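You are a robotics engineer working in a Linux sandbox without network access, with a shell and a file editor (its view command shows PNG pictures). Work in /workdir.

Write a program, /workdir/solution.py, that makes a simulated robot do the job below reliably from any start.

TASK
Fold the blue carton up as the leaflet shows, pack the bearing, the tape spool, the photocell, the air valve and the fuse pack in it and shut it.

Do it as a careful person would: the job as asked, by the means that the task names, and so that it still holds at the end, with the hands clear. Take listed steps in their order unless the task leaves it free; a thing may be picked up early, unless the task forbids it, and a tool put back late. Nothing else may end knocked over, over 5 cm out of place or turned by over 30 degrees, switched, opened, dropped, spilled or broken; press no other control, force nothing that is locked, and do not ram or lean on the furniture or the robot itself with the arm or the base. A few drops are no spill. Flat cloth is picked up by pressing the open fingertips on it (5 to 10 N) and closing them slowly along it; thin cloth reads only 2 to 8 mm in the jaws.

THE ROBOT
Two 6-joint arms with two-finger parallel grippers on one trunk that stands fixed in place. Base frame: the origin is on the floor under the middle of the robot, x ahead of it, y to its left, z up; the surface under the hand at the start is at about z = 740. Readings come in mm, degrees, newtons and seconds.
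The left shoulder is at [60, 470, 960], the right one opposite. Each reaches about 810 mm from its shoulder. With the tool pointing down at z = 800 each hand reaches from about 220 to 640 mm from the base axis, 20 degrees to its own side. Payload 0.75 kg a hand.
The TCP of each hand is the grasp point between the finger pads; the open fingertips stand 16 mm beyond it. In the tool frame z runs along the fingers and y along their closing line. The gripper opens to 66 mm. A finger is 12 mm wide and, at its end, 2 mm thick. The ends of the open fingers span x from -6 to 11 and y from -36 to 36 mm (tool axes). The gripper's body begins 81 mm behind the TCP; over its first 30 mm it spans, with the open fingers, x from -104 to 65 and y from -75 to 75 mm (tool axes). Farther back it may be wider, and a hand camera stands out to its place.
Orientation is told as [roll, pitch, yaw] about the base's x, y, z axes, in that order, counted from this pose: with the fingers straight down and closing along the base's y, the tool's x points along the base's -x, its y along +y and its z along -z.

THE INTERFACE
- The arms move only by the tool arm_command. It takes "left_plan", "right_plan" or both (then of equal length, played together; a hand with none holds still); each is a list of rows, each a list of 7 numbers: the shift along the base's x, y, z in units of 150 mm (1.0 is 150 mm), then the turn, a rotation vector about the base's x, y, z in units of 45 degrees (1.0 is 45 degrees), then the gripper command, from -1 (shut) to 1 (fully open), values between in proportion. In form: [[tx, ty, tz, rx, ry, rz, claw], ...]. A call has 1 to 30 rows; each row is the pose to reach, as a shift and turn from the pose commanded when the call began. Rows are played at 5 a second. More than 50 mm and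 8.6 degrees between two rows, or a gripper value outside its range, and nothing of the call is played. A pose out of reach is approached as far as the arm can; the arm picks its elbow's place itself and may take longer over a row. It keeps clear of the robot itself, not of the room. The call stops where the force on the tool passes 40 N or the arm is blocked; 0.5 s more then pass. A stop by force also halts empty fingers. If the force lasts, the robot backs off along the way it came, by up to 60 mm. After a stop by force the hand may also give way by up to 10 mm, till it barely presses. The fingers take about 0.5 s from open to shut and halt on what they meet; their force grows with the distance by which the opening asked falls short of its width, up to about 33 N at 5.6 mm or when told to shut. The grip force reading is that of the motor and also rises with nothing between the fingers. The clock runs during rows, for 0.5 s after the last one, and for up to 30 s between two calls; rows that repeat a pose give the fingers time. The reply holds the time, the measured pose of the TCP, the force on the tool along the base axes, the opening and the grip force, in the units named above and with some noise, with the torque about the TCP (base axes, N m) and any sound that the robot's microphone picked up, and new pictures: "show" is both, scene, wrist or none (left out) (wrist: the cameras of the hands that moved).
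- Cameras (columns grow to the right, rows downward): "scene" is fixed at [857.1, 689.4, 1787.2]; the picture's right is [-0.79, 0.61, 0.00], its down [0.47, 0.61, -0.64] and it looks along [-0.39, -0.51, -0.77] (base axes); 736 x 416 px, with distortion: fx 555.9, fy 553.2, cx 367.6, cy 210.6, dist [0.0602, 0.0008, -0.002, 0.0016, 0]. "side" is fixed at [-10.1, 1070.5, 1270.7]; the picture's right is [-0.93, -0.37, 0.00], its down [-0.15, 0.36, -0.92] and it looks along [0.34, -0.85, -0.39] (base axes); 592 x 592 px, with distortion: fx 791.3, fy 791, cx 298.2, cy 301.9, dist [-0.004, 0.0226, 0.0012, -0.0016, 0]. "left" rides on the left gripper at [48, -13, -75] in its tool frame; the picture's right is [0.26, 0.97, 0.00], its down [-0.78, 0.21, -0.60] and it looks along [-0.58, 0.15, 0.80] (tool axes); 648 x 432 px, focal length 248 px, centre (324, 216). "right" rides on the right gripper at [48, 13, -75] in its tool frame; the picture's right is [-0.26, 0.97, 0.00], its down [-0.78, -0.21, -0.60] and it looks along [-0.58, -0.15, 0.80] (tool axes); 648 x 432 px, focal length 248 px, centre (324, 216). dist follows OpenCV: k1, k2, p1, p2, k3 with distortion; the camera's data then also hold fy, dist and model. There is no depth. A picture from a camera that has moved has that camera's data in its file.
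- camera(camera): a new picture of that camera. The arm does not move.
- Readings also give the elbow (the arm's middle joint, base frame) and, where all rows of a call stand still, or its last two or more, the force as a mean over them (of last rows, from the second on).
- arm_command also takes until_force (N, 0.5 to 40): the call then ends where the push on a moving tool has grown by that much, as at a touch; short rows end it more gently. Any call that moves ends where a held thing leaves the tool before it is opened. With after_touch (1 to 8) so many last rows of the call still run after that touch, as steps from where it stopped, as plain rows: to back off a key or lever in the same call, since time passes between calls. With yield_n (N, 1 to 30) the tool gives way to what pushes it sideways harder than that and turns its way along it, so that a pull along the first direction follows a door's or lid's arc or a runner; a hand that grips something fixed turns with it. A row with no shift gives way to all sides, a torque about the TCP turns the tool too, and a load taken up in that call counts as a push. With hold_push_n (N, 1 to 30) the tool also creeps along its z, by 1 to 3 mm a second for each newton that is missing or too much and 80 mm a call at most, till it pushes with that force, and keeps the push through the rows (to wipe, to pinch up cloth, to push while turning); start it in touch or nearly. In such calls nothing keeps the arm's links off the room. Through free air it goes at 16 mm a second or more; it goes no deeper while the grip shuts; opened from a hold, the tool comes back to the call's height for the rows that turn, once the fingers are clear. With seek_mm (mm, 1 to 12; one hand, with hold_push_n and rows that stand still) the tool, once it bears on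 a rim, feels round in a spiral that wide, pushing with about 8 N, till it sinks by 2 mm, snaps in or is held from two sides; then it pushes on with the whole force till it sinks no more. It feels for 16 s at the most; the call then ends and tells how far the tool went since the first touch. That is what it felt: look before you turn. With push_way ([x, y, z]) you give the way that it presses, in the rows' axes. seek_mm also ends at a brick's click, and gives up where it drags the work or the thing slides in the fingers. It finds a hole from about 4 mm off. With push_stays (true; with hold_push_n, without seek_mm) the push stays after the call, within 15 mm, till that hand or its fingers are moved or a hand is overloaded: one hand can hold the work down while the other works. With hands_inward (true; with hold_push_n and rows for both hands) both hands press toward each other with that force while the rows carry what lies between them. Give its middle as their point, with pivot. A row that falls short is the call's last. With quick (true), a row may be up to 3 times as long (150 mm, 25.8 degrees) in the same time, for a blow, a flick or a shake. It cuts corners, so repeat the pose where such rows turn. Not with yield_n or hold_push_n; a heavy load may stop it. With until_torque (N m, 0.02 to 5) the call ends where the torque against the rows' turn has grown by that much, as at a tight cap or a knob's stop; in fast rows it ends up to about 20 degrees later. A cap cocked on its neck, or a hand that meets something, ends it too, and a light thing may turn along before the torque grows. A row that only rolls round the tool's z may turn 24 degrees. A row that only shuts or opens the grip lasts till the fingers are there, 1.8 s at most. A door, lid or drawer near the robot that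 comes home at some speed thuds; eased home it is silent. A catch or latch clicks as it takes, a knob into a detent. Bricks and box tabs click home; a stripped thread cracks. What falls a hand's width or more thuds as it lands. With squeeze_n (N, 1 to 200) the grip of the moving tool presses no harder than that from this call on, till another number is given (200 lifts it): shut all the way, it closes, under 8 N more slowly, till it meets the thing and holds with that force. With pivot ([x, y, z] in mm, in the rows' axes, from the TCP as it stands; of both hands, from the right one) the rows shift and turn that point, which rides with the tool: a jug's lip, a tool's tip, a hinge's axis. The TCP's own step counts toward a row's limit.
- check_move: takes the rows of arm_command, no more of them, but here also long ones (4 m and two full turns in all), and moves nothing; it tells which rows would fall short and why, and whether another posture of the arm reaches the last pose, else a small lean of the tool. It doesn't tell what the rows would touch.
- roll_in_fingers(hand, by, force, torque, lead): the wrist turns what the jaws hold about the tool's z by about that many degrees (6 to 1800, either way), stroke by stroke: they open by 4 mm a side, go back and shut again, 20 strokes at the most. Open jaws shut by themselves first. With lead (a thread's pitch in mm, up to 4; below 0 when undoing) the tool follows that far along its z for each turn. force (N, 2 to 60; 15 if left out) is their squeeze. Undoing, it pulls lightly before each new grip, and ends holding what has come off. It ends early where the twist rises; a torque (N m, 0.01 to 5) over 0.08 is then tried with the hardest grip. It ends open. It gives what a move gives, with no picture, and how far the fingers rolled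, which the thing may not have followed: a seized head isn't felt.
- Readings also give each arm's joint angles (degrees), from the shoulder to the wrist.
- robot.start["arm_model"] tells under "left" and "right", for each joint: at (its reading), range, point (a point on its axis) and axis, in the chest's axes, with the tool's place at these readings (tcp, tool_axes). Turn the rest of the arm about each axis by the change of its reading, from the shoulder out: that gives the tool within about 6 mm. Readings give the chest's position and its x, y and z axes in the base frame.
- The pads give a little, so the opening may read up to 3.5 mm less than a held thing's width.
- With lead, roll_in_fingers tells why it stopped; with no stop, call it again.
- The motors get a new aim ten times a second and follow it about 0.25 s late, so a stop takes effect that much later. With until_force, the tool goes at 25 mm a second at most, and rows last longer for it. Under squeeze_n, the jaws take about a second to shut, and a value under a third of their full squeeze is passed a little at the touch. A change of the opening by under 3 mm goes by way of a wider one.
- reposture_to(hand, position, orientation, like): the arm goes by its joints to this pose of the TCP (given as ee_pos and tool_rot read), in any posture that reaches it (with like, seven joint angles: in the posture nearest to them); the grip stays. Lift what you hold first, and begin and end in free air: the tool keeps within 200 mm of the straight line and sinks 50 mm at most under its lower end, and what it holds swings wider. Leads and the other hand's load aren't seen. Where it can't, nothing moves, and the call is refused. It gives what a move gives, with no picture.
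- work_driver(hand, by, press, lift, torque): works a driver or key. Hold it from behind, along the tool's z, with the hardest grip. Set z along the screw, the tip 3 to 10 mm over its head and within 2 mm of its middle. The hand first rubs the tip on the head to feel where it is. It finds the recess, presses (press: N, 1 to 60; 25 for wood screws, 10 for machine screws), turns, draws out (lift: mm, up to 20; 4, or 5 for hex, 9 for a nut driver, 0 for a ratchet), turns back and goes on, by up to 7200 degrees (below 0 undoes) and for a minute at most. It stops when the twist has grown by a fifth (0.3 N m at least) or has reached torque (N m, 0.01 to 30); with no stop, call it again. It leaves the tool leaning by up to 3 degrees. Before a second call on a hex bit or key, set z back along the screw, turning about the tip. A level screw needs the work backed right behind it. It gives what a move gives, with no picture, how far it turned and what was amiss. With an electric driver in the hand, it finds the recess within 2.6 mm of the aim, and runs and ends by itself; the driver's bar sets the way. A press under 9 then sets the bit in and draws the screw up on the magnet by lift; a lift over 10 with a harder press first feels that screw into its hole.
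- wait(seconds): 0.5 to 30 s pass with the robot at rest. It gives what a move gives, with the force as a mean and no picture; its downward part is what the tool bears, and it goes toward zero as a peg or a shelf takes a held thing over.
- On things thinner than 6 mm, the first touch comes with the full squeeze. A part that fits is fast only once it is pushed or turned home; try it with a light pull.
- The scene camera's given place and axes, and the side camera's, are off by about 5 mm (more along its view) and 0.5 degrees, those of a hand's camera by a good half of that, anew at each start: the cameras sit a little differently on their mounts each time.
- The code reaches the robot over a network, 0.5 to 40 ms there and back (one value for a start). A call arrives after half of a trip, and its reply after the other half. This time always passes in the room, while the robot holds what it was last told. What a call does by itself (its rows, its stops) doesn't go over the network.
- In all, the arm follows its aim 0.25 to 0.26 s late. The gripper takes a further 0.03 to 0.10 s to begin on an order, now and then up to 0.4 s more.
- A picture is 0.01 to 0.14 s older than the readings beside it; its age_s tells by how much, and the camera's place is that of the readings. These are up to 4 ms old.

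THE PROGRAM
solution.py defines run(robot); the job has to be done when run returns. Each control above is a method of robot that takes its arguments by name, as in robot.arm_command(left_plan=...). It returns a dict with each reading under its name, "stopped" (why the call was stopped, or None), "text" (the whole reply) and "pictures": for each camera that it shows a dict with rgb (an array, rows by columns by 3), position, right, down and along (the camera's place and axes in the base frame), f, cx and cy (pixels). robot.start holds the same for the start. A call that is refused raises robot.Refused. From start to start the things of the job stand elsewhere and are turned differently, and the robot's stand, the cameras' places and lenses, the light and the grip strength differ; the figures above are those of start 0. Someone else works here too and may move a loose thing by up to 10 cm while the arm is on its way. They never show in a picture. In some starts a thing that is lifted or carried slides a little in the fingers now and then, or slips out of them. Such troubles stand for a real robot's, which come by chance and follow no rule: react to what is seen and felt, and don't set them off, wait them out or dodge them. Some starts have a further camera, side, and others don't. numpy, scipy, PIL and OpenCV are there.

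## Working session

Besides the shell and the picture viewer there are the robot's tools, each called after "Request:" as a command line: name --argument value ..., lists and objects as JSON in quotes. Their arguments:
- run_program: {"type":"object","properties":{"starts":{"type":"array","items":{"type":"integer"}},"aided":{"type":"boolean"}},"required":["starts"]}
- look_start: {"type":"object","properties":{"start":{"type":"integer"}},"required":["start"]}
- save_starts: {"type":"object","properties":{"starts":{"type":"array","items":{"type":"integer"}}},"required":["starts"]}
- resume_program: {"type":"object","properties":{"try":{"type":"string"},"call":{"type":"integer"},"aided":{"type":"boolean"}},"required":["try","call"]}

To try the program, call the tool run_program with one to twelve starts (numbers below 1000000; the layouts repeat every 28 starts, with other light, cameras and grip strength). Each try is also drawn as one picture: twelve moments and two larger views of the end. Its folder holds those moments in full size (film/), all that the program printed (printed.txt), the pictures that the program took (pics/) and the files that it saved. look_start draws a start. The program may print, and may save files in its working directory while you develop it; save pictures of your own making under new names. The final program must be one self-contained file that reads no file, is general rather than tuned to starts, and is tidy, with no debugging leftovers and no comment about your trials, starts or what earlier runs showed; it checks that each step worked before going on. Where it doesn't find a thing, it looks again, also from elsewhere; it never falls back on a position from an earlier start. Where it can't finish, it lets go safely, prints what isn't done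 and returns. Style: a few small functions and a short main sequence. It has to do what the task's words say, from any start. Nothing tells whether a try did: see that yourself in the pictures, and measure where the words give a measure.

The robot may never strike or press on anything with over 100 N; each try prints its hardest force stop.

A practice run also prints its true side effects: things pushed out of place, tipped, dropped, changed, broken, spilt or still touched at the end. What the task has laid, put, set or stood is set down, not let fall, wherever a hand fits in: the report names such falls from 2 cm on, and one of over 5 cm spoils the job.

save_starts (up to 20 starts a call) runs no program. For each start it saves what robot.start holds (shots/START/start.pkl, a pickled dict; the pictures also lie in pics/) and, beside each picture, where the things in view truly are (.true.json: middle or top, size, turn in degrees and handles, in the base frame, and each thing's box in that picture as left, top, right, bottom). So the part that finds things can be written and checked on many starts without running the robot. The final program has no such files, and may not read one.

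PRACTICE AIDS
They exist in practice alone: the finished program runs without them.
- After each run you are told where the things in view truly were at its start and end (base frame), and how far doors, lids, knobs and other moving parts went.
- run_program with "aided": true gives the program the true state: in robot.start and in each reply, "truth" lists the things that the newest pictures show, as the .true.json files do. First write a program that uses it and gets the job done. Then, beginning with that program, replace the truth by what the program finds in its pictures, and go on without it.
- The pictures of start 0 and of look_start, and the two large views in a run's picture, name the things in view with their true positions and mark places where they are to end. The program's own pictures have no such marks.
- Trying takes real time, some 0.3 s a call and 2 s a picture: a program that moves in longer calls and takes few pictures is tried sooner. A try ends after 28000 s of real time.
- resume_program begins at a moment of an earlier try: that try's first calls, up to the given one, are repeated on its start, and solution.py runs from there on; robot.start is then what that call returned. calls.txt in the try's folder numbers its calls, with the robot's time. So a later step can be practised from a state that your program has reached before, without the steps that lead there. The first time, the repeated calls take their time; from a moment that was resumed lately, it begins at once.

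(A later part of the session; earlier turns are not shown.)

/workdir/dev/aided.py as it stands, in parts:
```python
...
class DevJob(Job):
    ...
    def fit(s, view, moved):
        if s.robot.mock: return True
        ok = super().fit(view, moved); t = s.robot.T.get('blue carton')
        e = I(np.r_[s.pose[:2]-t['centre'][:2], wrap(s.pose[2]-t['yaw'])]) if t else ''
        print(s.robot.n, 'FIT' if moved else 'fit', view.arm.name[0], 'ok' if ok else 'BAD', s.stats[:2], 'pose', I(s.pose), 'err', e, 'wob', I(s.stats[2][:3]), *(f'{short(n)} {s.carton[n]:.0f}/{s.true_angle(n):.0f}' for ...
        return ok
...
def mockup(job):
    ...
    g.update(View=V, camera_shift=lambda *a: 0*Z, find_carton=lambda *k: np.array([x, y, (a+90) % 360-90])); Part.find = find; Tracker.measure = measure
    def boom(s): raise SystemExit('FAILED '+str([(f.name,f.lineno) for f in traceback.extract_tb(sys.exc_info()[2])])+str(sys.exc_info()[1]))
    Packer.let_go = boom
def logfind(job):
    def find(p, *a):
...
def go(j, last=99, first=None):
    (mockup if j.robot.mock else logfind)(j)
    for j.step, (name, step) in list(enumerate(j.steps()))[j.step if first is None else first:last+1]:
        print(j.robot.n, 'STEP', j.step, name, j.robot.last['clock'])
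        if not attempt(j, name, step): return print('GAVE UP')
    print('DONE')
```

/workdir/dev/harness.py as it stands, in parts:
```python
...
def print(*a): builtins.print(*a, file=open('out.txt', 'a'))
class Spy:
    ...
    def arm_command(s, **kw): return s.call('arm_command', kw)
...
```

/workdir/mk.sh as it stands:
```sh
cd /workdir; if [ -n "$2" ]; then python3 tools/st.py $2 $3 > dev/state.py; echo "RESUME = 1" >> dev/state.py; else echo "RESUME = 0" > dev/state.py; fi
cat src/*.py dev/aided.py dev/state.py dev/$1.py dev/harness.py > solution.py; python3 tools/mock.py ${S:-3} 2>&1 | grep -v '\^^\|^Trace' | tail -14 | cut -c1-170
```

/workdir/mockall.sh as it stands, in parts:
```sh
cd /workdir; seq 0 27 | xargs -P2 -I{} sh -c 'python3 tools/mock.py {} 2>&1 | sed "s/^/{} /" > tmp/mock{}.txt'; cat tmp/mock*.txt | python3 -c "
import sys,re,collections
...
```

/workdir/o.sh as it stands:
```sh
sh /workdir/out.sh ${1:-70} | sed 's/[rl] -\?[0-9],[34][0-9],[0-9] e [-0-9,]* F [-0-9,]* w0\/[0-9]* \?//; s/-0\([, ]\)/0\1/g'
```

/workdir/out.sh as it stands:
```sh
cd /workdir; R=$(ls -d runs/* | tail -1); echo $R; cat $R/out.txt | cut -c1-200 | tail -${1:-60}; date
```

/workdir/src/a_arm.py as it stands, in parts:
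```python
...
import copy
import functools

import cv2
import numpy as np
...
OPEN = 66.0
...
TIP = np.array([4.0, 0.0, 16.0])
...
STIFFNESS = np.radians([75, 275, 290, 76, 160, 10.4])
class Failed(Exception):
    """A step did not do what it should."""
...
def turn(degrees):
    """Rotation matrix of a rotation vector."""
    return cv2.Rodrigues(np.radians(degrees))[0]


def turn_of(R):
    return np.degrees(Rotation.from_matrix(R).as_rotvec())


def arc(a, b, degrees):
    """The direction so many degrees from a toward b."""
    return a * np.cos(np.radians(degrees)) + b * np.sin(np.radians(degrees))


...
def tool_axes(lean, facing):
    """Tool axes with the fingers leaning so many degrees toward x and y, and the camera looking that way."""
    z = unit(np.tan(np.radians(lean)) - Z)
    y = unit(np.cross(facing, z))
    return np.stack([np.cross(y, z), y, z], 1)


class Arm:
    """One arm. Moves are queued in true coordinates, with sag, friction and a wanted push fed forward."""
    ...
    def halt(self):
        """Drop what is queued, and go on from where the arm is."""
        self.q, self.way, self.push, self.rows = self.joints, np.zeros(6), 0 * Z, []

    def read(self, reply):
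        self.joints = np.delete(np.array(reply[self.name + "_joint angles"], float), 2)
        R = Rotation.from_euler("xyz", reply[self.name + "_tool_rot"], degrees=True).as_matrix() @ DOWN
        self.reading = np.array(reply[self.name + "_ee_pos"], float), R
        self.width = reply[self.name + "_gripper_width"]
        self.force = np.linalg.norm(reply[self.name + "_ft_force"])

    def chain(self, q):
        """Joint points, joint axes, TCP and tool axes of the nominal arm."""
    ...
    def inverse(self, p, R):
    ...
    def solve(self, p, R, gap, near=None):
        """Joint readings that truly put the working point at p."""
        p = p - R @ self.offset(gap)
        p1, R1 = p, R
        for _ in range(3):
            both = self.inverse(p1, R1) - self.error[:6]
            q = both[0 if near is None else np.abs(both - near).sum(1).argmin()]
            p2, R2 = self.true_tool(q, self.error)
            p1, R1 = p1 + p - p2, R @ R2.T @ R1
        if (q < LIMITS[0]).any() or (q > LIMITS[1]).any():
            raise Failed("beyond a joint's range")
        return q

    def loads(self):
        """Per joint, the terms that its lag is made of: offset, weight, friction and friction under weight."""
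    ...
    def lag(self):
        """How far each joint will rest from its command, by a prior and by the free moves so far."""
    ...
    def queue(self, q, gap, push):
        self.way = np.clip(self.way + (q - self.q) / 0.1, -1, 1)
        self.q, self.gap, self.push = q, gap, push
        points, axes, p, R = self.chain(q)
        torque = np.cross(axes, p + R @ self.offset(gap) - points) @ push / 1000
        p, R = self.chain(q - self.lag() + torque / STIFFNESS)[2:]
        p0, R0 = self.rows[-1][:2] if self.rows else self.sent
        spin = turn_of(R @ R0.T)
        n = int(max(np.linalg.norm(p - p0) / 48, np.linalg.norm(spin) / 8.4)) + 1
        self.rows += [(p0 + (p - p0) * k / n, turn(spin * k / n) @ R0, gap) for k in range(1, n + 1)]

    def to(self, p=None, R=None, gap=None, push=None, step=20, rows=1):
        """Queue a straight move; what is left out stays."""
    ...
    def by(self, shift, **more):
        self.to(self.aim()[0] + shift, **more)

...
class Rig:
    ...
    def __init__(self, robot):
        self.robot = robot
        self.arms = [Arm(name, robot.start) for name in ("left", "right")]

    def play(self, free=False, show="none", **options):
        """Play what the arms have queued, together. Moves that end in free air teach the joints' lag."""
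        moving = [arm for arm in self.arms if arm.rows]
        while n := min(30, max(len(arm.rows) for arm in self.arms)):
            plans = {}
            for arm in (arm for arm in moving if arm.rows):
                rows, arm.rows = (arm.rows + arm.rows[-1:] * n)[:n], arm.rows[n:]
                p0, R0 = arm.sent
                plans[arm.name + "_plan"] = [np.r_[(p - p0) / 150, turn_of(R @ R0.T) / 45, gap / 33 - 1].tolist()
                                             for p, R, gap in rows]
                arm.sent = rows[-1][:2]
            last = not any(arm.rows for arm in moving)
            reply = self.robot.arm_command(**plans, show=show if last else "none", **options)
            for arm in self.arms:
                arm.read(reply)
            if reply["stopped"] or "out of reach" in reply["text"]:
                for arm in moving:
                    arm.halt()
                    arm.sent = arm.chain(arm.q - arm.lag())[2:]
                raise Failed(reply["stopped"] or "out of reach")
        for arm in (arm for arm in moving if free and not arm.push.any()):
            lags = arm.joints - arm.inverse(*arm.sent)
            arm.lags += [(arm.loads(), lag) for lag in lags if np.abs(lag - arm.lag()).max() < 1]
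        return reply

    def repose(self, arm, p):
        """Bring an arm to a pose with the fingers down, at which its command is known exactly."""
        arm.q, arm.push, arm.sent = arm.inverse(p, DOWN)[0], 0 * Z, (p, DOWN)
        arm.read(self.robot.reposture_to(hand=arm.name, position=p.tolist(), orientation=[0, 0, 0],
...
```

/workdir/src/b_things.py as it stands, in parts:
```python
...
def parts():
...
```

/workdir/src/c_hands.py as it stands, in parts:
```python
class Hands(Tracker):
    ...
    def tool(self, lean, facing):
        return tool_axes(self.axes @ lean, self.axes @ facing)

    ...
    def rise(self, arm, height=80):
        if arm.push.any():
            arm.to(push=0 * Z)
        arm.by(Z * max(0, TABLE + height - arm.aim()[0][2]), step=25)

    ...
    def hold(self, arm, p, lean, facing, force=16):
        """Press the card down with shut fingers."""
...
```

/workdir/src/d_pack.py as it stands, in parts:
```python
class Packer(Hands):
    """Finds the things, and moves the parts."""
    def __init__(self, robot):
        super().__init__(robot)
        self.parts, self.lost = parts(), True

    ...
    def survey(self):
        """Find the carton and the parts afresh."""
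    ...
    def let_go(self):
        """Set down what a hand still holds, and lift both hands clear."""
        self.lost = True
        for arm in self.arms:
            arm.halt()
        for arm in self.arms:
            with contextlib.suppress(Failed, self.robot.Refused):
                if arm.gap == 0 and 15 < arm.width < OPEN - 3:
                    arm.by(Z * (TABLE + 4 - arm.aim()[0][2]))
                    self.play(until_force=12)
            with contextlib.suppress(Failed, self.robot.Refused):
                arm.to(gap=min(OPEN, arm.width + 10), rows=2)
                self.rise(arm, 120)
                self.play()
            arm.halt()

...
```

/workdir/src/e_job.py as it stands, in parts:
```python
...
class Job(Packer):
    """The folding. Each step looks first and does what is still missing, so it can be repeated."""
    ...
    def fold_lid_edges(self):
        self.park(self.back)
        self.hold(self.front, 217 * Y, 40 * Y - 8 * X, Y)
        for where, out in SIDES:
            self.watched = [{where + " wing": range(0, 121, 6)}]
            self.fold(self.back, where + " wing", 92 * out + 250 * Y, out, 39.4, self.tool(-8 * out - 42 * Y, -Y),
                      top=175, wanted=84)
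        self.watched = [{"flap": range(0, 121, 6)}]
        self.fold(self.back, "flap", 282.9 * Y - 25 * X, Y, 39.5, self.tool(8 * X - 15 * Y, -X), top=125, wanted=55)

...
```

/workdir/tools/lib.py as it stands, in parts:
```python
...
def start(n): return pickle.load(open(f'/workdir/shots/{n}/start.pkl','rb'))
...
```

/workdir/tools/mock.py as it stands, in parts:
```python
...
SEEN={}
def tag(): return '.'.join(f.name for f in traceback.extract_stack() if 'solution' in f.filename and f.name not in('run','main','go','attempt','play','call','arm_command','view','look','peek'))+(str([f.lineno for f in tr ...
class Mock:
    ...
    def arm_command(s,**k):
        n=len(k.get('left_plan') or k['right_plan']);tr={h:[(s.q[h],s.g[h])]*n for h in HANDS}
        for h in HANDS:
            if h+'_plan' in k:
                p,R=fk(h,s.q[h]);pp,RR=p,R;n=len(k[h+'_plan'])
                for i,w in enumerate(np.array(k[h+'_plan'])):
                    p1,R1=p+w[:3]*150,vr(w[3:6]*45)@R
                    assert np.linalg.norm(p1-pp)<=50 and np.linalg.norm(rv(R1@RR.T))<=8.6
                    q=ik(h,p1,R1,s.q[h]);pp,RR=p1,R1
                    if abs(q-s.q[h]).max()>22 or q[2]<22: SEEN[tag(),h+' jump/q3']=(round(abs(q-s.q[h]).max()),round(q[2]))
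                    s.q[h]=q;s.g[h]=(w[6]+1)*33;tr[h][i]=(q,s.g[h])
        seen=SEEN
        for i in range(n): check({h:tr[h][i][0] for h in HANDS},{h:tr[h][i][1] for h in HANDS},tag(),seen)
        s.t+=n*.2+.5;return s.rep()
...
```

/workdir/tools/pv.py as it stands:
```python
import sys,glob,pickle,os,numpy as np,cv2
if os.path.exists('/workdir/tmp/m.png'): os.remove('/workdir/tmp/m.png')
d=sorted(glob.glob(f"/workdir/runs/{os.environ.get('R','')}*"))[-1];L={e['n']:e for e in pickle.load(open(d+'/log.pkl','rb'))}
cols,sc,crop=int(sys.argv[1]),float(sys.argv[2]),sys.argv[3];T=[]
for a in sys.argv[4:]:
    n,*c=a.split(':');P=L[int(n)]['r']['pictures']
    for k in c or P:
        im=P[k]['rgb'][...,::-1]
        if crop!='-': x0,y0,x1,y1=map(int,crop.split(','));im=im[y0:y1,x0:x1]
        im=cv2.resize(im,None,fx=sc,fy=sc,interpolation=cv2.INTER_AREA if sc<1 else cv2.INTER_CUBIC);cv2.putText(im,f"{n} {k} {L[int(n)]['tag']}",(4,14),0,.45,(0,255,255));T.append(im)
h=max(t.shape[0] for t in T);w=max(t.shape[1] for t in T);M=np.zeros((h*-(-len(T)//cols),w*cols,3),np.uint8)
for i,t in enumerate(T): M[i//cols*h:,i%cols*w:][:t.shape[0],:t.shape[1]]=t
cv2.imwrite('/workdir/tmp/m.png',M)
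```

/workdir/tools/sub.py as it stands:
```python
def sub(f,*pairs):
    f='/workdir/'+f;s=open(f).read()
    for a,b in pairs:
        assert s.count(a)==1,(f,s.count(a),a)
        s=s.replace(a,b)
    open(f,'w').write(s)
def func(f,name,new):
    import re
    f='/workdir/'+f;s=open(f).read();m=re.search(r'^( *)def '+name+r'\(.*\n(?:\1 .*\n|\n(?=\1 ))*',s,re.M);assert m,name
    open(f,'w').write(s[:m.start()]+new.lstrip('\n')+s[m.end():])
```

```bash
cd /workdir && cat > tmp/t1.py <<'E'
import pickle,glob,numpy as np
exec(open('src/a_arm.py').read())
np.set_printoptions(precision=1,suppress=True)
for d in ['062_start3','063_start3','064_start3']+[p[5:] for p in glob.glob('runs/05[0-9]*')]:
    try: L=pickle.load(open(f'runs/{d}/log.pkl','rb'))
    except: continue
    for i,e in enumerate(L):
        if e['r'].get('stopped') and i>0:
            for k,h in enumerate(('left','right')):
                if h+'_plan' not in e['kw']: continue
                a=Arm(h,e['r']); p,R=a.reading
                for f in L[i+1:i+4]:
                    if h+'_plan' in f['kw']:
                        w=np.array(f['kw'][h+'_plan'][-1]); p=p+w[:3]*150; R=turn(w[3:6]*45)@R
                        b=Arm(h,f['r']); j=b.joints; b.__dict__.update(pickle.loads(f['state'])['arms'][k])
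                        print(d,e['n'],h,e['r']['stopped'][:60],'resid',b.chain(j-b.lag())[2]-p, 'F',e['r'][h+'_ft_force']); break
E
python3 tmp/t1.py; python3 - <<'E'
import pickle
L=pickle.load(open('/workdir/runs/064_start3/log.pkl','rb'))
e=[e for e in L if e['n']==87][0]; print(e['r']['text'][:300]); print(e['r']['stopped']); print([k for k in e['r']])
E
```

```text
062_start3 80 left stopped in row 2 (left hand): the force on the tool passed i resid [ 1.7 -4.1  8. ] F [1.4, -1.3, 2.8]
062_start3 80 right stopped in row 2 (left hand): the force on the tool passed i resid [4.8 4.3 8.7] F [-0.6, -0.1, 1.4]
063_start3 88 left stopped in row 3 (left hand): the force on the tool passed i resid [ 6.6 -0.6  8.7] F [2.8, -1.4, 3.5]
063_start3 88 right stopped in row 3 (left hand): the force on the tool passed i resid [4.5 2.7 9. ] F [-1.8, 0.6, 2.0]
064_start3 87 left stopped in row 2 (left hand): the held thing left the tool;  resid [ 3.2 -3.1  2.5] F [5.3, -7.3, -0.5]
064_start3 87 right stopped in row 2 (left hand): the held thing left the tool;  resid [4.4 4.2 8.5] F [-1.2, -0.6, 2.7]
057_start8 10 left stopped in row 13 (left hand): the force on the tool passed  resid [ 3.7 -1.5  6.3] F [0.0, 0.0, -0.1]
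057_start8 10 right stopped in row 13 (left hand): the force on the tool passed  resid [ 6.2  4.2 11. ] F [-4.3, -1.6, 1.5]
057_start0 107 left stopped in row 10 (left hand): the force on the tool passed  resid [  2.3 -14.5  67. ] F [2.5, -2.8, 6.1]
057_start0 107 right stopped in row 10 (left hand): the force on the tool passed  resid [5.1 3.5 6.4] F [-1.6, -2.8, 3.6]
057_start0 108 left stopped in row 1 (left hand): the force on the tool changed  resid [ 4.9 -2.8 11.1] F [1.8, -2.8, 3.0]
057_start3 15 left stopped in row 13 (left hand): the force on the tool passed  resid [ 3.7 -1.6  3.3] F [0.1, -0.3, 0.4]
057_start3 15 right stopped in row 13 (left hand): the force on the tool passed  resid [4.3 2.1 7.9] F [1.2, 0.9, 3.2]
057_start3 27 left stopped in row 14 (left hand): the force on the tool passed  resid [0.5 0.4 4.3] F [-3.6, 4.9, 3.8]
057_start3 27 right stopped in row 14 (left hand): the force on the tool passed  resid [ 7.5 -0.6  8.2] F [2.5, 5.2, 4.4]
050_start20 33 left stopped in row 7 (right hand): the force on the tool passed  resid [ 0.3 -4.8  9.2] F [-0.4, -0.9, 0.2]
050_start20 33 right stopped in row 7 (right hand): the force on the tool passed  resid [ 5.9  3.5 11. ] F [0.3, -0.2, 0.1]
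050_start20 242 left stopped in row 11 (right hand): the force on the tool passed resid [ 4.  -3.4 10.3] F [-3.4, 3.7, 3.5]
050_start20 242 right stopped in row 11 (right hand): the force on the tool passed resid [ 4.6  6.3 62.6] F [2.9, 5.1, 2.9]
050_start20 244 right stopped in row 1 (right hand): the force on the tool changed resid [3.1 1.8 9.5] F [-2.4, -1.5, 0.5]
050_start20 259 left stopped in row 12 (right hand): the force on the tool passed resid [ 2.5 -3.9  8.5] F [-2.9, 3.3, 4.7]
050_start20 259 right stopped in row 12 (right hand): the force on the tool passed resid [ 1.8  7.3 14.1] F [1.4, 3.9, 4.6]
057_start20 10 left stopped in row 13 (right hand): the force on the tool passed resid [ 8.7 -2.5  9.3] F [-4.2, 2.3, 2.0]
057_start20 10 right stopped in row 13 (right hand): the force on the tool passed resid [2.  2.4 3. ] F [1.6, 1.3, -1.0]
057_start20 22 left stopped in row 12 (right hand): the force on the tool passed resid [ 6.3 -3.7  7.8] F [-2.4, 1.0, 3.7]
057_start20 22 right stopped in row 12 (right hand): the force on the tool passed resid [2.2 0.5 2.3] F [-6.7, -7.1, 12.4]
059_start0 112 left stopped in row 2 (left hand): the force on the tool passed i resid [ 3.1 -3.7  8.2] F [3.0, -3.4, 5.0]
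059_start0 112 right stopped in row 2 (left hand): the force on the tool passed i resid [3.6 2.3 7.8] F [-2.1, -1.1, 3.5]
050_start3 57 left stopped in row 6 (right hand): the force on the tool passed  resid [ 3.  -4.4 11.4] F [-0.8, -0.4, 2.0]
050_start3 57 right stopped in row 6 (right hand): the force on the tool passed  resid [0.1 6.8 8.1] F [-1.0, -2.9, 2.2]
clock: 240.9
left_ee_pos: [408.6, 81.5, 774.4]
left_tool_rot: [-10.5, -8.1, 1.4]
left_ft_force: [5.3, -7.3, -0.5]
left_moment: [0.06, 0.08, -0.01]
left_gripper_width: 36.8
left_gripper_force: 0.8
left_joint angles: [47.8, 40.0, 0.0, 87.6, 1.4, 39.3, 47.4]
left_elbow: [220.0, 294.0, 1151.9]
right_ee_
stopped in row 2 (left hand): the held thing left the tool; the commanded pose is now the measured one
['stopped', 'text', 'clock', 'left_ee_pos', 'left_tool_rot', 'left_ft_force', 'left_moment', 'left_gripper_width', 'left_gripper_force', 'left_joint angles', 'left_elbow', 'right_ee_pos', 'right_tool_rot', 'right_ft_force', 'right_moment', 'right_gripper_width', 'right_gripper_force', 'right_joint angles', 'right_elbow', "left joints allow a turn about the tool's z of", "right joints allow a turn about the tool's z of", 'chest position', 'chest axes', 'stopped in row 2 (left hand)', 'truth', 'pictures']
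```

```bash
cd /workdir && python3 - <<'E'
exec(open('tools/sub.py').read())
sub('src/a_arm.py',('''        p, R = self.chain(q - self.lag() + torque / STIFFNESS)[2:]
        p0, R0 = self.rows''','''        self.add_row(*self.chain(q - self.lag() + torque / STIFFNESS)[2:], gap)

    def add_row(self, p, R, gap):
        p0, R0 = self.rows'''),
('''    def read(self, reply):
''','''    def resume(self, rows):
        """Queue these rows anew, after a stop has set the command to where the arm is."""
        still = copy.copy(self)
        still.halt()
        self.sent, self.rows = self.chain(self.joints - still.lag())[2:], []
        for row in rows:
            self.add_row(*row)

    def read(self, reply):
'''),('        self.robot = robot\n','        self.robot, self.lost = robot, True\n'),('import functools\n','import functools\nimport re\n'))
func('src/a_arm.py','play','''
    def play(self, free=False, show="none", **options):
        """Play what the arms have queued, together. Moves that end in free air teach the joints' lag."""
        moving = [arm for arm in self.arms if arm.rows]
        while queued := {arm: arm.rows for arm in moving if arm.rows}:
            plans, n = {}, min(30, max(map(len, queued.values())))
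            for arm in queued:
                rows, arm.rows = (arm.rows + arm.rows[-1:] * n)[:n], arm.rows[n:]
                p0, R0 = arm.sent
                plans[arm.name + "_plan"] = [np.r_[(p - p0) / 150, turn_of(R @ R0.T) / 45, gap / 33 - 1].tolist()
                                             for p, R, gap in rows]
                arm.sent = rows[-1][:2]
            last = not any(arm.rows for arm in moving)
            reply = self.robot.arm_command(**plans, show=show if last else "none", **options)
            for arm in self.arms:
                arm.read(reply)
            if reply["stopped"] or "out of reach" in reply["text"]:
                why, self.lost = reply["stopped"] or "out of reach", True
                slip = re.search(r"row (\\d+).*left the tool", why)
                for arm, rows in queued.items():
                    arm.resume(rows[min(int(slip[1]), len(rows)) - 1:] if slip else [])
                if not slip:
                    raise Failed(why)
        for arm in (arm for arm in moving if free and not arm.push.any()):
            lags = arm.joints - arm.inverse(*arm.sent)
            arm.lags += [(arm.loads(), lag) for lag in lags if np.abs(lag - arm.lag()).max() < 1]
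        return reply
''')
sub('src/d_pack.py',('self.parts, self.lost = parts(), True','self.parts = parts()'),
('''                arm.to(gap=min(OPEN, arm.width + 10), rows=2)
                self.rise(arm, 120)''','''                arm.to(gap=min(OPEN, arm.width + 10), rows=2)
                arm.by(15 * Z, gap=OPEN, rows=3)
                self.rise(arm, 120)'''))
sub('src/f_main.py',('''            step()
            return True
''','''            step()
            return True
'''))
E
cat > src/f_main.py <<'E'


def attempt(job, name, step):
    """Try a step a few times. After a failure or a stop, let go and look at everything again."""
    for _ in range(TRIES):
        try:
            if job.lost:
                job.survey()
            step()
            return True
        except (Failed, job.robot.Refused) as why:
            print(f"Could not {name}: {why}")
            job.lost = True
        finally:
            if job.lost:
                job.let_go()
    return False


def run(robot):
    job = Job(robot)
    steps = job.steps()
    while steps and attempt(job, *steps[0]):
        steps.pop(0)
    print("Not done: " + ", ".join(name for name, _ in steps) if steps else "The carton is packed and shut.")
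E
python3 - <<'E'
exec(open('/workdir/tools/sub.py').read())
sub('src/d_pack.py',('''        self.lost = True
        for arm in self.arms:
            arm.halt()''','''        for arm in self.arms:
            arm.halt()'''))
sub('dev/aided.py',("    def boom(s): raise SystemExit('FAILED '+str([(f.name,f.lineno) for f in traceback.extract_tb(sys.exc_info()[2])])+str(sys.exc_info()[1]))\n    Packer.let_go = boom\n","    def boom(s, why): raise SystemExit('FAILED '+str([(f.name,f.lineno) for f in traceback.extract_stack()[7:]])+why)\n    Failed.__init__ = boom\n"))
E
cat > dev/i2.py <<'E'
TRIES = 1
def main(j): go(j, 8)
E
sh mk.sh i2 064_start3 78
```

```text
FAILED [('sweep', 926), ('touch', 688), ('move', 646), ('to', 213), ('solve', 169), ('boom', 1212)]beyond a joint's range
```

```bash
cd /workdir && sed -i 's/raise Failed("beyond a joint.s range")/raise Failed(f"beyond the range of the {self.name} arm: {q.round()}")/' src/a_arm.py && sh mk.sh i2 064_start3 78; tail -22 tmp/mock3/out.txt | cut -c1-150; python3 -c "
import pickle;s=pickle.load(open('shots/3/start.pkl','rb'));print([j['range'] for j in s['arm_model']['left']['joints']] if 'joints' in s['arm_model']['left'] else s['arm_model']['left'])"
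```

```text
FAILED [('sweep', 926), ('touch', 688), ('move', 646), ('to', 213), ('solve', 169), ('boom', 1212)]beyond the range of the right arm: [  37.   27.  139.  121.   35. -175.
86 roll_wall r -5,36,13 e -5,-6,9 F 1,0,0 w0/0 l -5,-37,62 e -5,5,7 F -0,-1,-0 w52/0
87 roll_wall r -5,36,13 e -5,-6,9 F 1,0,0 w0/0 l -4,-38,47 e -4,5,7 F -0,-1,-0 w46/0
88 roll_wall r -5,36,13 e -5,-6,9 F 1,0,0 w0/0 l -4,-44,33 e -4,5,7 F -0,-1,-0 w37/0
89 roll_wall r -5,36,13 e -5,-6,9 F 1,0,0 w0/0 l -3,-51,24 e -3,5,7 F -0,-1,-0 w32/0
90 roll_wall r -5,36,13 e -5,-6,9 F 1,0,0 w0/0 l -3,-57,20 e -3,5,7 F -0,-1,-0 w30/0
91 roll_wall r -5,36,13 e -5,-6,9 F 1,0,0 w0/0 l -7,-69,32 e -7,4,18 F -0,-1,-0 w16/0
92 latch_wall r -5,36,13 e -5,-6,9 F 1,0,0 w0/0 l -6,-73,31 e -6,5,18 F -0,-1,-0 w0/0
93 latch_wall r -5,36,13 e -5,-6,9 F 1,0,0 w0/0 l -6,-73,30 e -6,5,17 F -0,-1,-0 w0/0
94 latch_wall r -5,36,13 e -5,-6,9 F 1,0,0 w0/0 l -6,-73,30 e -6,5,17 F -0,-1,-0 w0/0
95 latch_wall r -5,36,13 e -5,-6,9 F 1,0,0 w0/0 l -6,-73,30 e -6,5,17 F -0,-1,-0 w0/0
96 latch_wall r -5,36,13 e -5,-6,9 F 1,0,0 w0/0 l -3,-73,20 e -3,5,7 F -0,-1,-0 w0/0
97 latch_wall r -5,36,13 e -5,-6,9 F 1,0,0 w0/0 l -6,-73,30 e -6,5,17 F -0,-1,-0 w0/0
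98 fold_front r -5,36,13 e -5,-6,9 F 1,0,0 w0/0 l -3,-106,87 e -3,4,7 F -0,-1,-0 w66/0
98 STEP 6 pull the tray forward 24.6
99 pull r -0,330,133 e -0,-0,3 F 1,0,0 w66/0
100 pull l 97,-17,28 e -0,3,3 F -0,-1,-0 w0/0
101 pull l 92,-15,126 e -5,5,16 F -0,-1,-0 w66/0
101 STEP 7 fold the lid's wings and flap 37.3
102 hold r -4,327,136 e -4,-3,6 F 1,0,0 w66/0 l -0,220,51 e -0,3,6 F -0,-1,-0 w0/0
103 hold l -2,223,14 e -2,6,10 F -0,-1,-0 w0/0
104 fold r 137,248,74 e -0,-2,2 F 1,0,0 w66/0
clock 45.8
{'at': [51.16, 12.54, 0.0, 75.75, -0.01, 92.72, 50.98], 'range': [[-175.0, 175.0], [-104.0, 70.0], [0.0, 0.0], [2.0, 178.0], [-175.0, 175.0], [-105.0, 126.0], [-175.0, 175.0]], 'point': [[60.0, 470.0, -48.0], [60.0, 470.0, 0.0], [60.0, 470.0, 0.0], [137.3, 374.0, 279.9], [262.7, 218.3, 285.9], [325.3, 140.4, 288.9], [324.2, 141.9, 184.2]], 'axis': [[0.0, 0.0, -1.0], [0.7789, 0.6271, 0.0], [0.0, 0.0, 0.0], [0.7789, 0.6271, 0.0], [-0.6268, 0.7786, -0.0299], [0.7789, 0.6271, 0.0001], [0.0109, -0.0137, 0.9998]], 'slides': [False, False, False, False, False, False, False], 'tcp': [323.2, 143.2, 89.2], 'tool_axes': [[-0.9999, 0.0023, 0.0102], [0.0024, 0.9999, 0.0137], [-0.0101, 0.0137, -0.9999]]}
```

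```bash
cd /workdir && python3 - <<'E'
exec(open('tools/sub.py').read())
sub('tools/mock.py',("                    s.q[h]=q;s.g[h]","                    m=np.minimum(q-[-175,-104,2,-175,-105,-175],[175,70,178,175,126,175]-q)*[1,3,1,1,1,1]\n                    if m.min()<20: SEEN[tag(),h+' limit']=min(SEEN.get((tag(),h+' limit'),(99,)),(round(m.min()),list(map(int,q))))\n                    s.q[h]=q;s.g[h]"))
E
cat mockall.sh; for s in 3 20; do S=$s sh mk.sh all; done; cat > tmp/t2.py <<'E'
import numpy as np
exec(open('src/a_arm.py').read())
import pickle
a=Arm('right',pickle.load(open('shots/3/start.pkl','rb')))
for y in (-155,-175,-195):
  for lx,ly,f in ((8,42,0),(8,35,0),(8,30,0),(15,42,0),(15,35,0),(8,42,15),(8,42,-15),(20,42,0)):
    R=tool_axes(np.array([lx,ly,0.]),arc(Y,X,f)); p=np.array([252,y,740.])-R@(TIP+33*Y*np.sign(-R[0,1]))
    print(y,lx,ly,f,a.inverse(p,R)[0].round())
E
python3 tmp/t2.py
```

```text
cd /workdir; seq 0 27 | xargs -P2 -I{} sh -c 'python3 tools/mock.py {} 2>&1 | sed "s/^/{} /" > tmp/mock{}.txt'; cat tmp/mock*.txt | python3 -c "
import sys,re,collections
D=collections.defaultdict(list)
for l in sys.stdin:
    n,r=l.strip().split(' ',1);m=re.match(r'(ok) \d+ calls (.*) s|(.*?) (\(\d+, .*)',r.strip())
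    k,v=(m[1] or m[3],m[2] or m[4]) if m and 'FAILED' not in r else (r,'');D[k].append((v,n))
for k,v in D.items():
    G=collections.defaultdict(list)
    for a,n in v: G[a].append(n)
    print(k[:200],*(a.replace(' ','')+':'+(','.join(n) if len(n)<8 else f'x{len(n)}') for a,n in sorted(G.items())[:8]))
"
ok 181 calls 478 s
  fold_sides.fold.sweep.touch right limit (17, [32, 64, 49, 45, 57, -76])
  fold_lid_edges.hold left limit (13, [56, 65, 46, 28, 32, -55])
  fold_lid_edges.fold.sweep.touch right limit (2, [37, 26, 138, 121, 33, -173])
  fold_lid_edges.fold.sweep left limit (13, [56, 65, 46, 28, 32, -55])
  fold_lid_edges.fold.sweep right limit (2, [36, 26, 138, 120, 33, -172])
  fold_lid_edges.fold left limit (13, [56, 65, 46, 28, 32, -55])
  fold_lid_edges.fold right limit (6, [37, 21, 139, 117, 31, -168])
  raise_back.hold left limit (13, [56, 65, 46, 28, 32, -55])
  pack.put right limit (13, [58, 65, 39, -18, 65, -114])
ok 177 calls 469 s
  fold_sides.fold.sweep.touch left limit (17, [32, 64, 49, 45, 57, -76])
  fold_lid_edges.hold right limit (13, [56, 65, 46, 28, 32, -55])
  fold_lid_edges.fold.sweep.touch left limit (2, [37, 26, 138, 120, 33, -173])
  fold_lid_edges.fold.sweep left limit (2, [36, 26, 138, 120, 33, -172])
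  fold_lid_edges.fold.sweep right limit (13, [56, 65, 46, 28, 32, -55])
  fold_lid_edges.fold left limit (6, [37, 21, 139, 117, 31, -168])
  fold_lid_edges.fold right limit (13, [56, 65, 46, 28, 32, -55])
  raise_back.hold right limit (13, [56, 65, 46, 28, 32, -55])
  pack.put left limit (12, [48, 65, 39, 15, 60, 132])
-155 8 42 0 [  41.   28.  138.  126.   33. -175.]
-155 8 35 0 [  44.   25.  136.  120.   22. -165.]
-155 8 30 0 [  47.   24.  134.  109.   15. -151.]
-155 15 42 0 [ 44.  27. 141. 142.  33. 169.]
-155 15 35 0 [ 48.  24. 139. 144.  22. 171.]
-155 8 42 15 [  39.   29.  139.  127.   34. -157.]
-155 8 42 -15 [ 43.  27. 138. 126.  31. 168.]
-155 20 42 0 [ 47.  26. 143. 154.  34. 158.]
-175 8 42 0 [  37.   27.  140.  124.   34. -177.]
-175 8 35 0 [  41.   24.  139.  120.   24. -168.]
-175 8 30 0 [  44.   23.  137.  111.   17. -156.]
-175 15 42 0 [ 41.  26. 144. 140.  35. 168.]
-175 15 35 0 [ 45.  23. 142. 143.  24. 170.]
-175 8 42 15 [  36.   29.  141.  125.   36. -159.]
-175 8 42 -15 [ 39.  26. 140. 125.  33. 166.]
-175 20 42 0 [ 44.  26. 146. 151.  36. 157.]
-195 8 42 0 [  34.   27.  143.  122.   36. -179.]
-195 8 35 0 [  38.   23.  141.  119.   26. -170.]
-195 8 30 0 [  41.   22.  140.  112.   19. -161.]
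-195 15 42 0 [ 37.  26. 146. 137.  37. 166.]
-195 15 35 0 [ 42.  22. 145. 141.  26. 168.]
-195 8 42 15 [  32.   28.  143.  123.   37. -161.]
-195 8 42 -15 [ 36.  25. 143. 123.  35. 164.]
-195 20 42 0 [ 40.  25. 148. 148.  38. 156.]
```

```bash
cd /workdir && python3 - <<'E'
exec(open('tools/sub.py').read())
sub('src/e_job.py',('self.tool(-8 * out - 42 * Y, -Y)','self.tool(-8 * out - 31 * Y, -Y)'))
sub('src/a_arm.py',('raise Failed(f"beyond the range of the {self.name} arm: {q.round()}")','raise Failed("beyond a joint\'s range")'))
E
sh mk.sh i2 064_start3 78
```

```text
ok 136 calls 142 s
  fold_lid_edges.hold left limit (16, [56, 64, 47, 31, 31, -56])
  fold_lid_edges.fold.sweep left limit (16, [56, 64, 47, 31, 31, -56])
  fold_lid_edges.fold left limit (16, [56, 64, 47, 31, 31, -56])
  fold_lid_edges.fold.sweep hands (0, (6, 6))
  fold_lid_edges.fold hands (0, (6, 6))
  raise_back.hold left limit (16, [56, 64, 47, 31, 31, -56])
```

```bash
cd /workdir && grep -A14 "def hand_parts" dev/kin.py; for v in "217 48 250 34" "208 46 254 34" "205 44 254 34" "210 48 254 32"; do set -- $v; python3 - $v <<'E'
import sys,re
a,b,c,d=sys.argv[1:];s=open('src/e_job.py').read()
s=re.sub(r'self.hold\(self.front, 2\d\d \* Y, \d+ \* Y',f'self.hold(self.front, {a} * Y, {b} * Y',s)
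s=re.sub(r'92 \* out \+ \d+ \* Y, out, 39.4, self.tool\(-8 \* out - \d+',f'92 * out + {c} * Y, out, 39.4, self.tool(-8 * out - {d}',s);open('src/e_job.py','w').write(s)
E
echo $v; sh mk.sh i2 064_start3 78 | grep -v "left limit"; done
```

```text
def hand_parts(h, g):
    f = np.vstack([box((-1.5,9.5),(0,2),(16,)), box((-26,20),(0,22),(-48,)), box((-26,26),(0,22),(-57,))]); c = box((-20,20),(0,28),(-57,-81))
    d405 = box((-22,22),(-22,22),(-14,14))@rot('y', 25).T+[-84,0,-114]
    return [(k+[0,g/2,0])*[1,s,1] for k in (f, c) for s in (1,-1)]+[box((-22,22),(-75,75),(-81,-100)), box((32,65),np.array([-16,16])-13*SIDE[h],(-68,-100)), d405, box((-60,30),(-25,25),(-95,-140)), box((-30,30),(-30,30),(-140,-220))]
217 48 250 34
ok 136 calls 142 s
  fold_lid_edges.fold.sweep.touch right limit (12, [40, 23, 135, 113, 24, -162])
  fold_lid_edges.fold.sweep right limit (13, [40, 23, 135, 112, 24, -161])
208 46 254 34
ok 136 calls 142 s
  fold_lid_edges.fold.sweep.touch right limit (12, [40, 23, 136, 113, 24, -163])
  fold_lid_edges.fold.sweep right limit (12, [39, 23, 136, 112, 24, -162])
205 44 254 34
ok 136 calls 142 s
  fold_lid_edges.fold.sweep.touch right limit (12, [40, 23, 136, 113, 24, -163])
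  fold_lid_edges.fold.sweep right limit (12, [39, 23, 136, 112, 24, -162])
210 48 254 32
ok 136 calls 142 s
  fold_lid_edges.fold.sweep.touch right limit (17, [41, 23, 135, 109, 22, -158])
  fold_lid_edges.fold.sweep right limit (17, [41, 22, 135, 108, 22, -157])
```

```bash
cd /workdir && python3 - <<'E'
exec(open('tools/sub.py').read())
sub('src/e_job.py',('210 * Y, 48 * Y','205 * Y, 44 * Y'),('- 32 * Y, -Y','- 33 * Y, -Y'))
E
sh mk.sh i2 064_start3 78
```

```text
ok 136 calls 142 s
  fold_lid_edges.fold.sweep.touch right limit (14, [40, 23, 135, 111, 23, -161])
  fold_lid_edges.fold.sweep right limit (15, [40, 22, 135, 110, 23, -160])
```

Request:
resume_program --try "064_start3" --call 78 --aided true

```text
start 3: the program ran to its end; ended at 460 s after 83 calls; force stops 0; side effects: none; picture: runs/065_start3/film.png
truly, at the start (base frame, mm): blue carton middle [396.0, 20.0, 741.0], turned 173.0 degrees; bearing middle [374.0, 360.0, 749.0], turned -137.0 degrees; blue carton inside top [396.0, 19.0, 743.0], turned 173.0 degrees; tape spool middle [529.0, 282.0, 749.0], turned 66.0 degrees; photocell middle [266.0, 235.0, 749.0], turned -103.0 degrees; air valve middle [468.0, -368.0, 750.0], turned -5.0 degrees; fuse pack middle [299.0, -407.0, 749.0], turned -82.0 degrees; blue carton right front ear middle [291.0, 142.0, 741.0], turned to -0.0 degrees (shut 90.0, open 0.0); blue carton front wall middle [410.0, 125.0, 741.0], turned to -0.0 degrees (shut 90.0, open 0.0); blue carton wall top middle [414.0, 152.0, 741.0], turned to -0.0 degrees (shut 90.0, open 0.0); blue carton inner wall middle [417.0, 179.0, 741.0], turned to 0.0 degrees (shut 90.0, open 0.0); blue carton right side middle [277.0, 36.0, 741.0], turned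 to 0.0 degrees (shut 90.0, open 0.0); blue carton right lid wing middle [260.0, -173.0, 741.0], turned to 0.0 degrees (shut 90.0, open 0.0); blue carton lid middle [370.0, -184.0, 741.0], turned to 0.0 degrees (shut 90.0, open 0.0); blue carton back wall middle [383.0, -85.0, 741.0], turned to -0.0 degrees (shut 90.0, open 0.0); blue carton right back ear middle [263.0, -68.0, 741.0], turned to 0.0 degrees (shut 90.0, open 0.0)
truly, at the end (base frame, mm): blue carton middle [385.0, 89.0, 741.0], turned -178.0 degrees; bearing middle [374.0, 360.0, 749.0], turned -137.0 degrees; blue carton inside top [385.0, 88.0, 743.0], turned -178.0 degrees; tape spool middle [529.0, 282.0, 749.0], turned 66.0 degrees; photocell middle [266.0, 235.0, 749.0], turned -103.0 degrees; air valve middle [471.0, -403.0, 750.0], turned -4.0 degrees; fuse pack middle [299.0, -407.0, 749.0], turned -82.0 degrees; blue carton lid flap middle [393.0, -159.0, 873.0], turned to 51.7 degrees (shut 90.0, open 0.0); blue carton wall top middle [382.0, 168.0, 790.0], turned to 75.7 degrees (shut 90.0, open 0.0); blue carton inner wall middle [382.0, 164.0, 768.0], turned to 103.2 degrees (shut 90.0, open 0.0); blue carton front wall middle [382.0, 171.0, 766.0], turned to 89.6 degrees (shut 90.0, open 0.0); blue carton left side middle [482.0, 93.0, 766.0], turned to 88.6 degrees (shut 90.0, open 0.0); blue carton left back ear middle [458.0, 12.0, 766.0], turned to 87.3 degrees (shut 90.0, open 0.0); blue carton right side middle [288.0, 86.0, 766.0], turned to 88.6 degrees (shut 90.0, open 0.0); blue carton left front ear middle [450.0, 170.0, 766.0], turned to 89.6 degrees (shut 90.0, open 0.0); blue carton right back ear middle [317.0, 9.0, 766.0], turned to 89.8 degrees (shut 90.0, open 0.0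)
truly, parts that move: blue carton right front ear turns from 90 (shut) to 0 (open) degrees: -0 at the start, -41.4 to 169.6 on the way, 89.6 at the end; blue carton front wall turns from 90 (shut) to 0 (open) degrees: -0 at the start, -0 to 90.5 on the way, 89.6 at the end; blue carton wall top turns from 90 (shut) to 0 (open) degrees: -0 at the start, -0.2 to 92.8 on the way, 75.7 at the end; blue carton inner wall turns from 90 (shut) to 0 (open) degrees: 0 at the start, 0 to 111.5 on the way, 103.2 at the end; blue carton right side turns from 90 (shut) to 0 (open) degrees: 0 at the start, 0 to 91.9 on the way, 88.6 at the end; blue carton right lid wing turns from 90 (shut) to 0 (open) degrees: 0 at the start, 0 to 172 on the way, 91 at the end; blue carton lid turns from 90 (shut) to 0 (open) degrees: 0 at the start, -0.1 to 33.5 on the way, 10.4 at the end; blue carton back wall turns from 90 (shut) to 0 (open) degrees: -0 at the start, -0.1 to 90.5 on the way, 90.5 at the end
```

```bash
cd /workdir && sh o.sh 150 | sed 's/l -\?[0-9]*,20[0-9],[0-9] e [-0-9,]* F [-0-9,]* w0\/[0-9]* \?//' | cut -c1-130 | sed -n '9,80p'
```

```text
84 roll_wall l -1,-64,76 e -1,1,0 F 4,-5,4 w66/0 fw=64 lfe=88
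85 roll_wall l 0,-49,66 e 0,-1,-3 F 3,-5,4 w58/0 wt=74 fw=74 rfe=89
86 roll_wall l 0,-45,50 e 0,-3,-5 F 4,-5,7 w52/1 wt=93 fw=76 lfe=89
87 roll_wall l -1,-44,39 e -1,-1,-1 F 4,-4,10 w47/1 iw=48 wt=73 fw=80 lfe=92
88 roll_wall l 1,-47,24 e 1,2,-2 F -6,7,-1 w37/1 iw=60 fw=86 wt=78 lfe=90
88    !! stopped in row 2 (left hand): the held thing left the tool; the commanded pose is now the measured one
89 roll_wall l 2,-51,24 e 2,-2,-2 F 3,-1,2 w38/2 iw=67 wt=77
90 roll_wall l 1,-60,16 e 1,-4,-1 F 4,-2,1 w32/2 iw=75 fw=88 wt=85
91 roll_wall l 1,-62,15 e 1,0,2 F 5,-1,0 w31/4 wt=88
92 roll_wall l 1,-74,19 e 1,-1,5 F -3,14,-1 w12/18 [399, 11, 741, 177, 0] iw=112 fw=90 wt=68
93 latch_wall l 1,-80,18 e 1,-2,5 F -1,10,1 w10/33 [399, 12, 741, 177, 0] iw=109 wt=71
94 latch_wall l 1,-80,18 e 1,-2,5 F -2,10,1 w8/27 iw=110 wt=70
95 latch_wall l 1,-79,18 e 1,-1,5 F -2,4,8 w8/26
96 latch_wall l 1,-79,18 e 1,-1,5 F -3,5,12 w8/26
97 latch_wall l 1,-80,17 e 1,-2,4 F 6,-7,24 w8/27 iw=104 wt=76
98 latch_wall l 1,-79,17 e 1,-1,4 F -4,6,14 w8/28
99 fold_front l -1,-114,83 e -1,-4,3 F 5,-6,1 w66/0 iw=103
99 FIT l ok (109, 102) pose 403,14,177 err 4,2,0 wob 0,0,0 fw 88/90 wt 29/76 iw 76/103
100 let_go l -1,-115,121 e -1,-3,1 F -1,1,-3 w66/0
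101 let_go r -1,43,116 e 2,1,-4 F 1,0,-5 w66/0
101 STEP 6 pull the tray forward 262.0
104 look_round r -9,244,250 e 0,0,0 F 6,5,-3 w66/0 l 13,-216,242 e -1,-1,-8 F 0,0,-4 w66/0 [401, 13, 741, 176, 0]
105 look_round r -113,301,231 e -1,1,1 F 7,4,-1 w66/0 l -84,-280,231 e 0,0,1 F 7,-3,-2 w66/0 lbe=85
106 look_round r 19,307,230 e 0,1,0 F -7,-3,-1 w66/0 l 46,-274,230 e 0,0,0 F -6,3,0 w66/0
107 look_round r -27,213,199 e 0,-1,1 F 6,3,0 w66/0 l -10,-185,199 e -2,1,1 F 4,-2,1 w66/0
108 look_round r 45,168,188 e 0,1,0 F 4,7,-1 w66/0 l 59,-132,189 e -1,1,1 F 3,-5,0 w66/0 rbe=80 rs=88
109 fit l ok (88, 126) pose 409,12,177 err 8,-1,1 wob 0,0,0 fw 69/90 wt 88/76 iw 102/103
109 fit r ok (196, 197) pose 408,15,176 err 7,2,0 wob 0,0,0 fw 84/90 wt 88/76 iw 101/103
109 fit l BAD (0, 0) pose 408,15,176 err 7,2,0 wob 0,0,0 fw 84/90 wt 88/76 iw 101/103
109 fit r ok (36, 36) pose 408,14,176 err 7,1,0 wob 0,0,0 fw 85/90 wt 89/76 iw 101/103
109 fit l ok (125, 105) pose 407,15,176 err 6,2,0 wob 0,0,0 fw 84/90 wt 88/76 iw 99/103
109 fit r ok (182, 180) pose 407,15,176 err 6,2,0 wob 0,0,0 fw 83/90 wt 88/76 iw 99/103
109 fit l ok (403, 364) pose 407,16,176 err 6,3,0 wob 0,-1,0 fw 87/90 wt 86/76 iw 101/103
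109 fit r ok (379, 364) pose 407,15,176 err 6,2,0 wob 0,0,0 fw 87/90 wt 61/76 iw 124/103
109 fit l ok (343, 328) pose 407,15,176 err 6,2,0 wob 0,0,0 fw 87/90 wt 59/76 iw 127/103
109 fit r ok (292, 282) pose 407,15,176 err 6,2,0 wob 0,0,0 fw 87/90 wt 52/76 iw 130/103
109 FIND bearing True 0.87 375,363 err 1,3 yaw 0 z [740.0, 758.0] 0
109 FIND tape spool True 0.95 532,286 err 3,4 yaw 0 z [740.0, 758.0] 0
109 FIND photocell True 0.88 271,243 err 5,8 yaw 1 z [740.0, 759.0] 0
109 FIND air valve True 0.64 480,-401 err 9,2 yaw 2 z [740.0, 761.0] 0
109 FIND fuse pack True 0.77 309,-402 err 10,5 yaw 0 z [740.0, 759.0] 0
110 pull r 0,331,130 e 0,1,0 F 1,0,2 w66/0
111 pull l 98,-19,25 e 1,1,0 F 1,0,3 w2/33
112 pull l 96,-20,110 e -1,0,0 F 1,0,-5 w66/0 [393, 71, 741, 179, 0] rs=90
112 FIT l ok (254, 256) pose 398,75,180 err 5,4,1 wob 0,0,0 fw 91/90 wt 60/76 iw 120/103
112 STEP 7 fold the lid's wings and flap 301.3
113 hold r 1,330,132 e 1,0,2 F 5,2,0 w66/0 l 1,205,43 e 1,0,-2 F 5,-8,4 w0/24
114 hold 
115 fold r 136,254,73 e -1,0,1 F -1,-1,3 w66/0 [393, 70, 741, 179, 0] ls=88
115 FIT r ok (232, 231) pose 399,73,180 err 6,3,1 wob 0,0,0 nw -2/0
116 touch r 137,255,0 e 0,1,-1 F 4,5,11 w66/0
117 sweep r 130,255,1 e -1,1,0 F 16,5,3 w66/0 
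118 sweep r 98,265,29 e -21,11,1 F 0,0,-4 w66/0 [389, 70, 742, -180, 0]
119 fold r 137,253,74 e -1,-1,2 F -1,-2,3 w66/0 [389, 70, 741, -180, 0]
119 FIT r ok (235, 233) pose 396,72,180 err 7,2,0 wob 0,0,0 nw -1/0
120 touch r 138,254,0 e 1,0,-1 F 5,10,16 w66/0
121 sweep r 131,256,0 e -1,2,1 F 19,8,9 w66/0 
122 sweep r 97,267,28 e -23,12,0 F 1,1,-4 w66/0 [387, 70, 742, -179, 0] rlw=9
123 fold r 137,254,72 e -1,0,0 F 1,1,3 w66/0 
123 FIT r ok (240, 236) pose 393,71,181 err 6,1,0 wob 0,0,0 nw 7/9
124 touch r 136,255,0 e -1,1,-1 F 2,0,3 w66/0
125 sweep r 130,257,0 e -1,3,0 F 19,9,9 w66/0 
126 sweep r 110,260,28 e -9,4,0 F 5,-1,-2 w66/0 [387, 69, 742, -179, 0] rlw=63
127 fold r 138,254,72 e 0,0,0 F 1,1,2 w66/0 rlw=30
127 FIT r ok (240, 236) pose 393,71,182 err 6,2,1 wob 0,0,0 nw 29/30
128 touch r 136,255,0 e -1,1,-1 F 2,2,7 w66/0
129 sweep r 117,258,2 e -14,4,2 F 10,2,3 w66/0 
130 sweep r 57,256,7 e 1,2,2 F 15,14,24 w31/4 [380, 68, 742, -177, 0] rlw=172
131 fold r 136,253,73 e -2,-1,1 F 0,1,1 w66/0 rlw=91
131 FIT r ok (295, 289) pose 387,69,183 err 7,1,0 wob 0,0,0 nw 91/91
132 fold r -138,254,73 e 0,0,1 F 4,2,2 w66/0
132 FIT r ok (225, 210) pose 386,69,183 err 6,1,0 wob 0,0,0 fw -1/0
```

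```bash
cd /workdir && sh o.sh 60 | sed 's/l -\?[0-9]*,\(20[0-9]\|-[0-9]*\),[0-9] e [-0-9,]* F [-0-9,]* w0\/[0-9]* \?//' | cut -c1-130 | awk '$1>132'; R=065_start3 python3 tools/pv.py 3 0.6 - 99 112 131:right
```

```text
runs/065_start3
133 touch r -140,254,2 e -3,0,1 F -2,0,6 w66/0
134 sweep r -130,255,2 e 1,1,0 F -12,0,-3 w66/1 
135 sweep r -92,230,20 e 27,-24,-9 F -4,-2,0 w66/0 [384, 68, 741, -178, 0] llw=12
136 fold r -139,254,73 e -1,0,1 F 2,2,3 w66/0 
136 FIT r ok (230, 219) pose 389,70,183 err 5,2,1 wob 0,0,0 fw 11/12
137 touch r -138,253,2 e -1,-1,1 F 7,3,12 w65/0
138 sweep r -128,253,2 e 3,-1,0 F -10,2,2 w66/1 
139 sweep r -58,253,8 e -1,-1,2 F -3,3,12 w30/0 [384, 69, 742, -178, 0] llw=172
140 fold r -137,253,71 e 0,-1,-1 F 9,3,2 w66/0 llw=90
140 FIT r ok (243, 228) pose 389,70,181 err 5,1,-1 wob 0,0,0 fw 87/90
141 fold r -26,328,74 e -1,-1,2 F -2,-1,3 w66/0
141 FIT r ok (68, 68) pose 390,70,182 err 6,1,0 wob 0,0,0 f 4/0
142 touch r -26,327,2 e -1,-2,1 F 4,2,11 w66/0
143 sweep r -25,323,2 e 0,1,0 F 7,18,2 w66/0 
144 sweep r -26,311,30 e 0,0,0 F 1,12,0 w66/0 lf=46
145 fold r -27,328,74 e -2,-1,2 F -1,-1,3 w66/0 lf=19
145 FIT r ok (90, 88) pose 389,70,182 err 5,1,0 wob 0,0,0 f 18/19
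146 touch r -24,329,2 e 1,0,1 F 0,1,14 w66/0
147 sweep r -22,316,3 e 3,-6,1 F 9,16,5 w66/0 
148 sweep r -22,260,29 e 3,-3,-3 F 8,7,3 w30/2 lf=133
149 fold r -27,327,73 e -2,-1,1 F -2,-1,3 w66/0 lf=67
149 FIT r ok (80, 78) pose 390,70,182 err 6,1,0 wob 0,0,0 f 67/67
149 STEP 8 fold the back wall up 404.9
150 hold l -1,-10,45 e -1,0,0 F -1,1,3 w0/23
151 hold 
152 raise_back r -1,324,76 e -1,-1,1 F -1,0,3 w66/0 [384, 70, 741, -178, 0]
152 FIT r ok (216, 206) pose 389,70,182 err 5,0,0 wob 0,0,0 bw -0/0 l 1/0
153 raise_back r 1,324,76 e 1,-1,1 F 0,0,3 w66/0 
153 FIT r ok (235, 226) pose 389,70,182 err 5,0,0 wob 0,0,0 bw 0/0 l 11/0
154 raise_back r 1,13,170 e 1,-2,1 F 7,9,0 w66/0 
155 raise_back r 1,324,75 e 1,-1,0 F -4,-1,0 w66/0 [385, 70, 741, -178, 0] lf=48 rs=88 lbe=88
155 FIT r ok (136, 138) pose 389,71,182 err 4,1,0 wob 0,0,0 bw 8/88 l 29/34
156 raise_back r 1,14,168 e 1,-1,-1 F 8,10,-2 w66/0 
157 raise_back r 0,324,76 e 0,-1,1 F -3,-1,1 w66/0 lf=46
157 FIT r ok (110, 135) pose 390,73,183 err 5,3,1 wob 0,0,0 bw 9/90 l 28/30
158 raise_back r 2,15,169 e 2,0,0 F 8,10,-1 w66/0 
159 raise_back r 0,325,76 e 0,0,1 F -1,-1,1 w66/0 lf=48
159 FIT r BAD (61, 30) pose 390,73,183 err 5,3,1 wob 0,0,0 bw 18/90 l 18/30
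Could not fold the back wall up: the carton is not as it was expected
160 let_go l -2,-7,120 e 0,-1,0 F 0,0,-4 w66/0
161 let_go r 0,325,119 e 0,0,-1 F 0,-1,-5 w66/0
GAVE UP
clock 459.6
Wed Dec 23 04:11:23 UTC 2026
```

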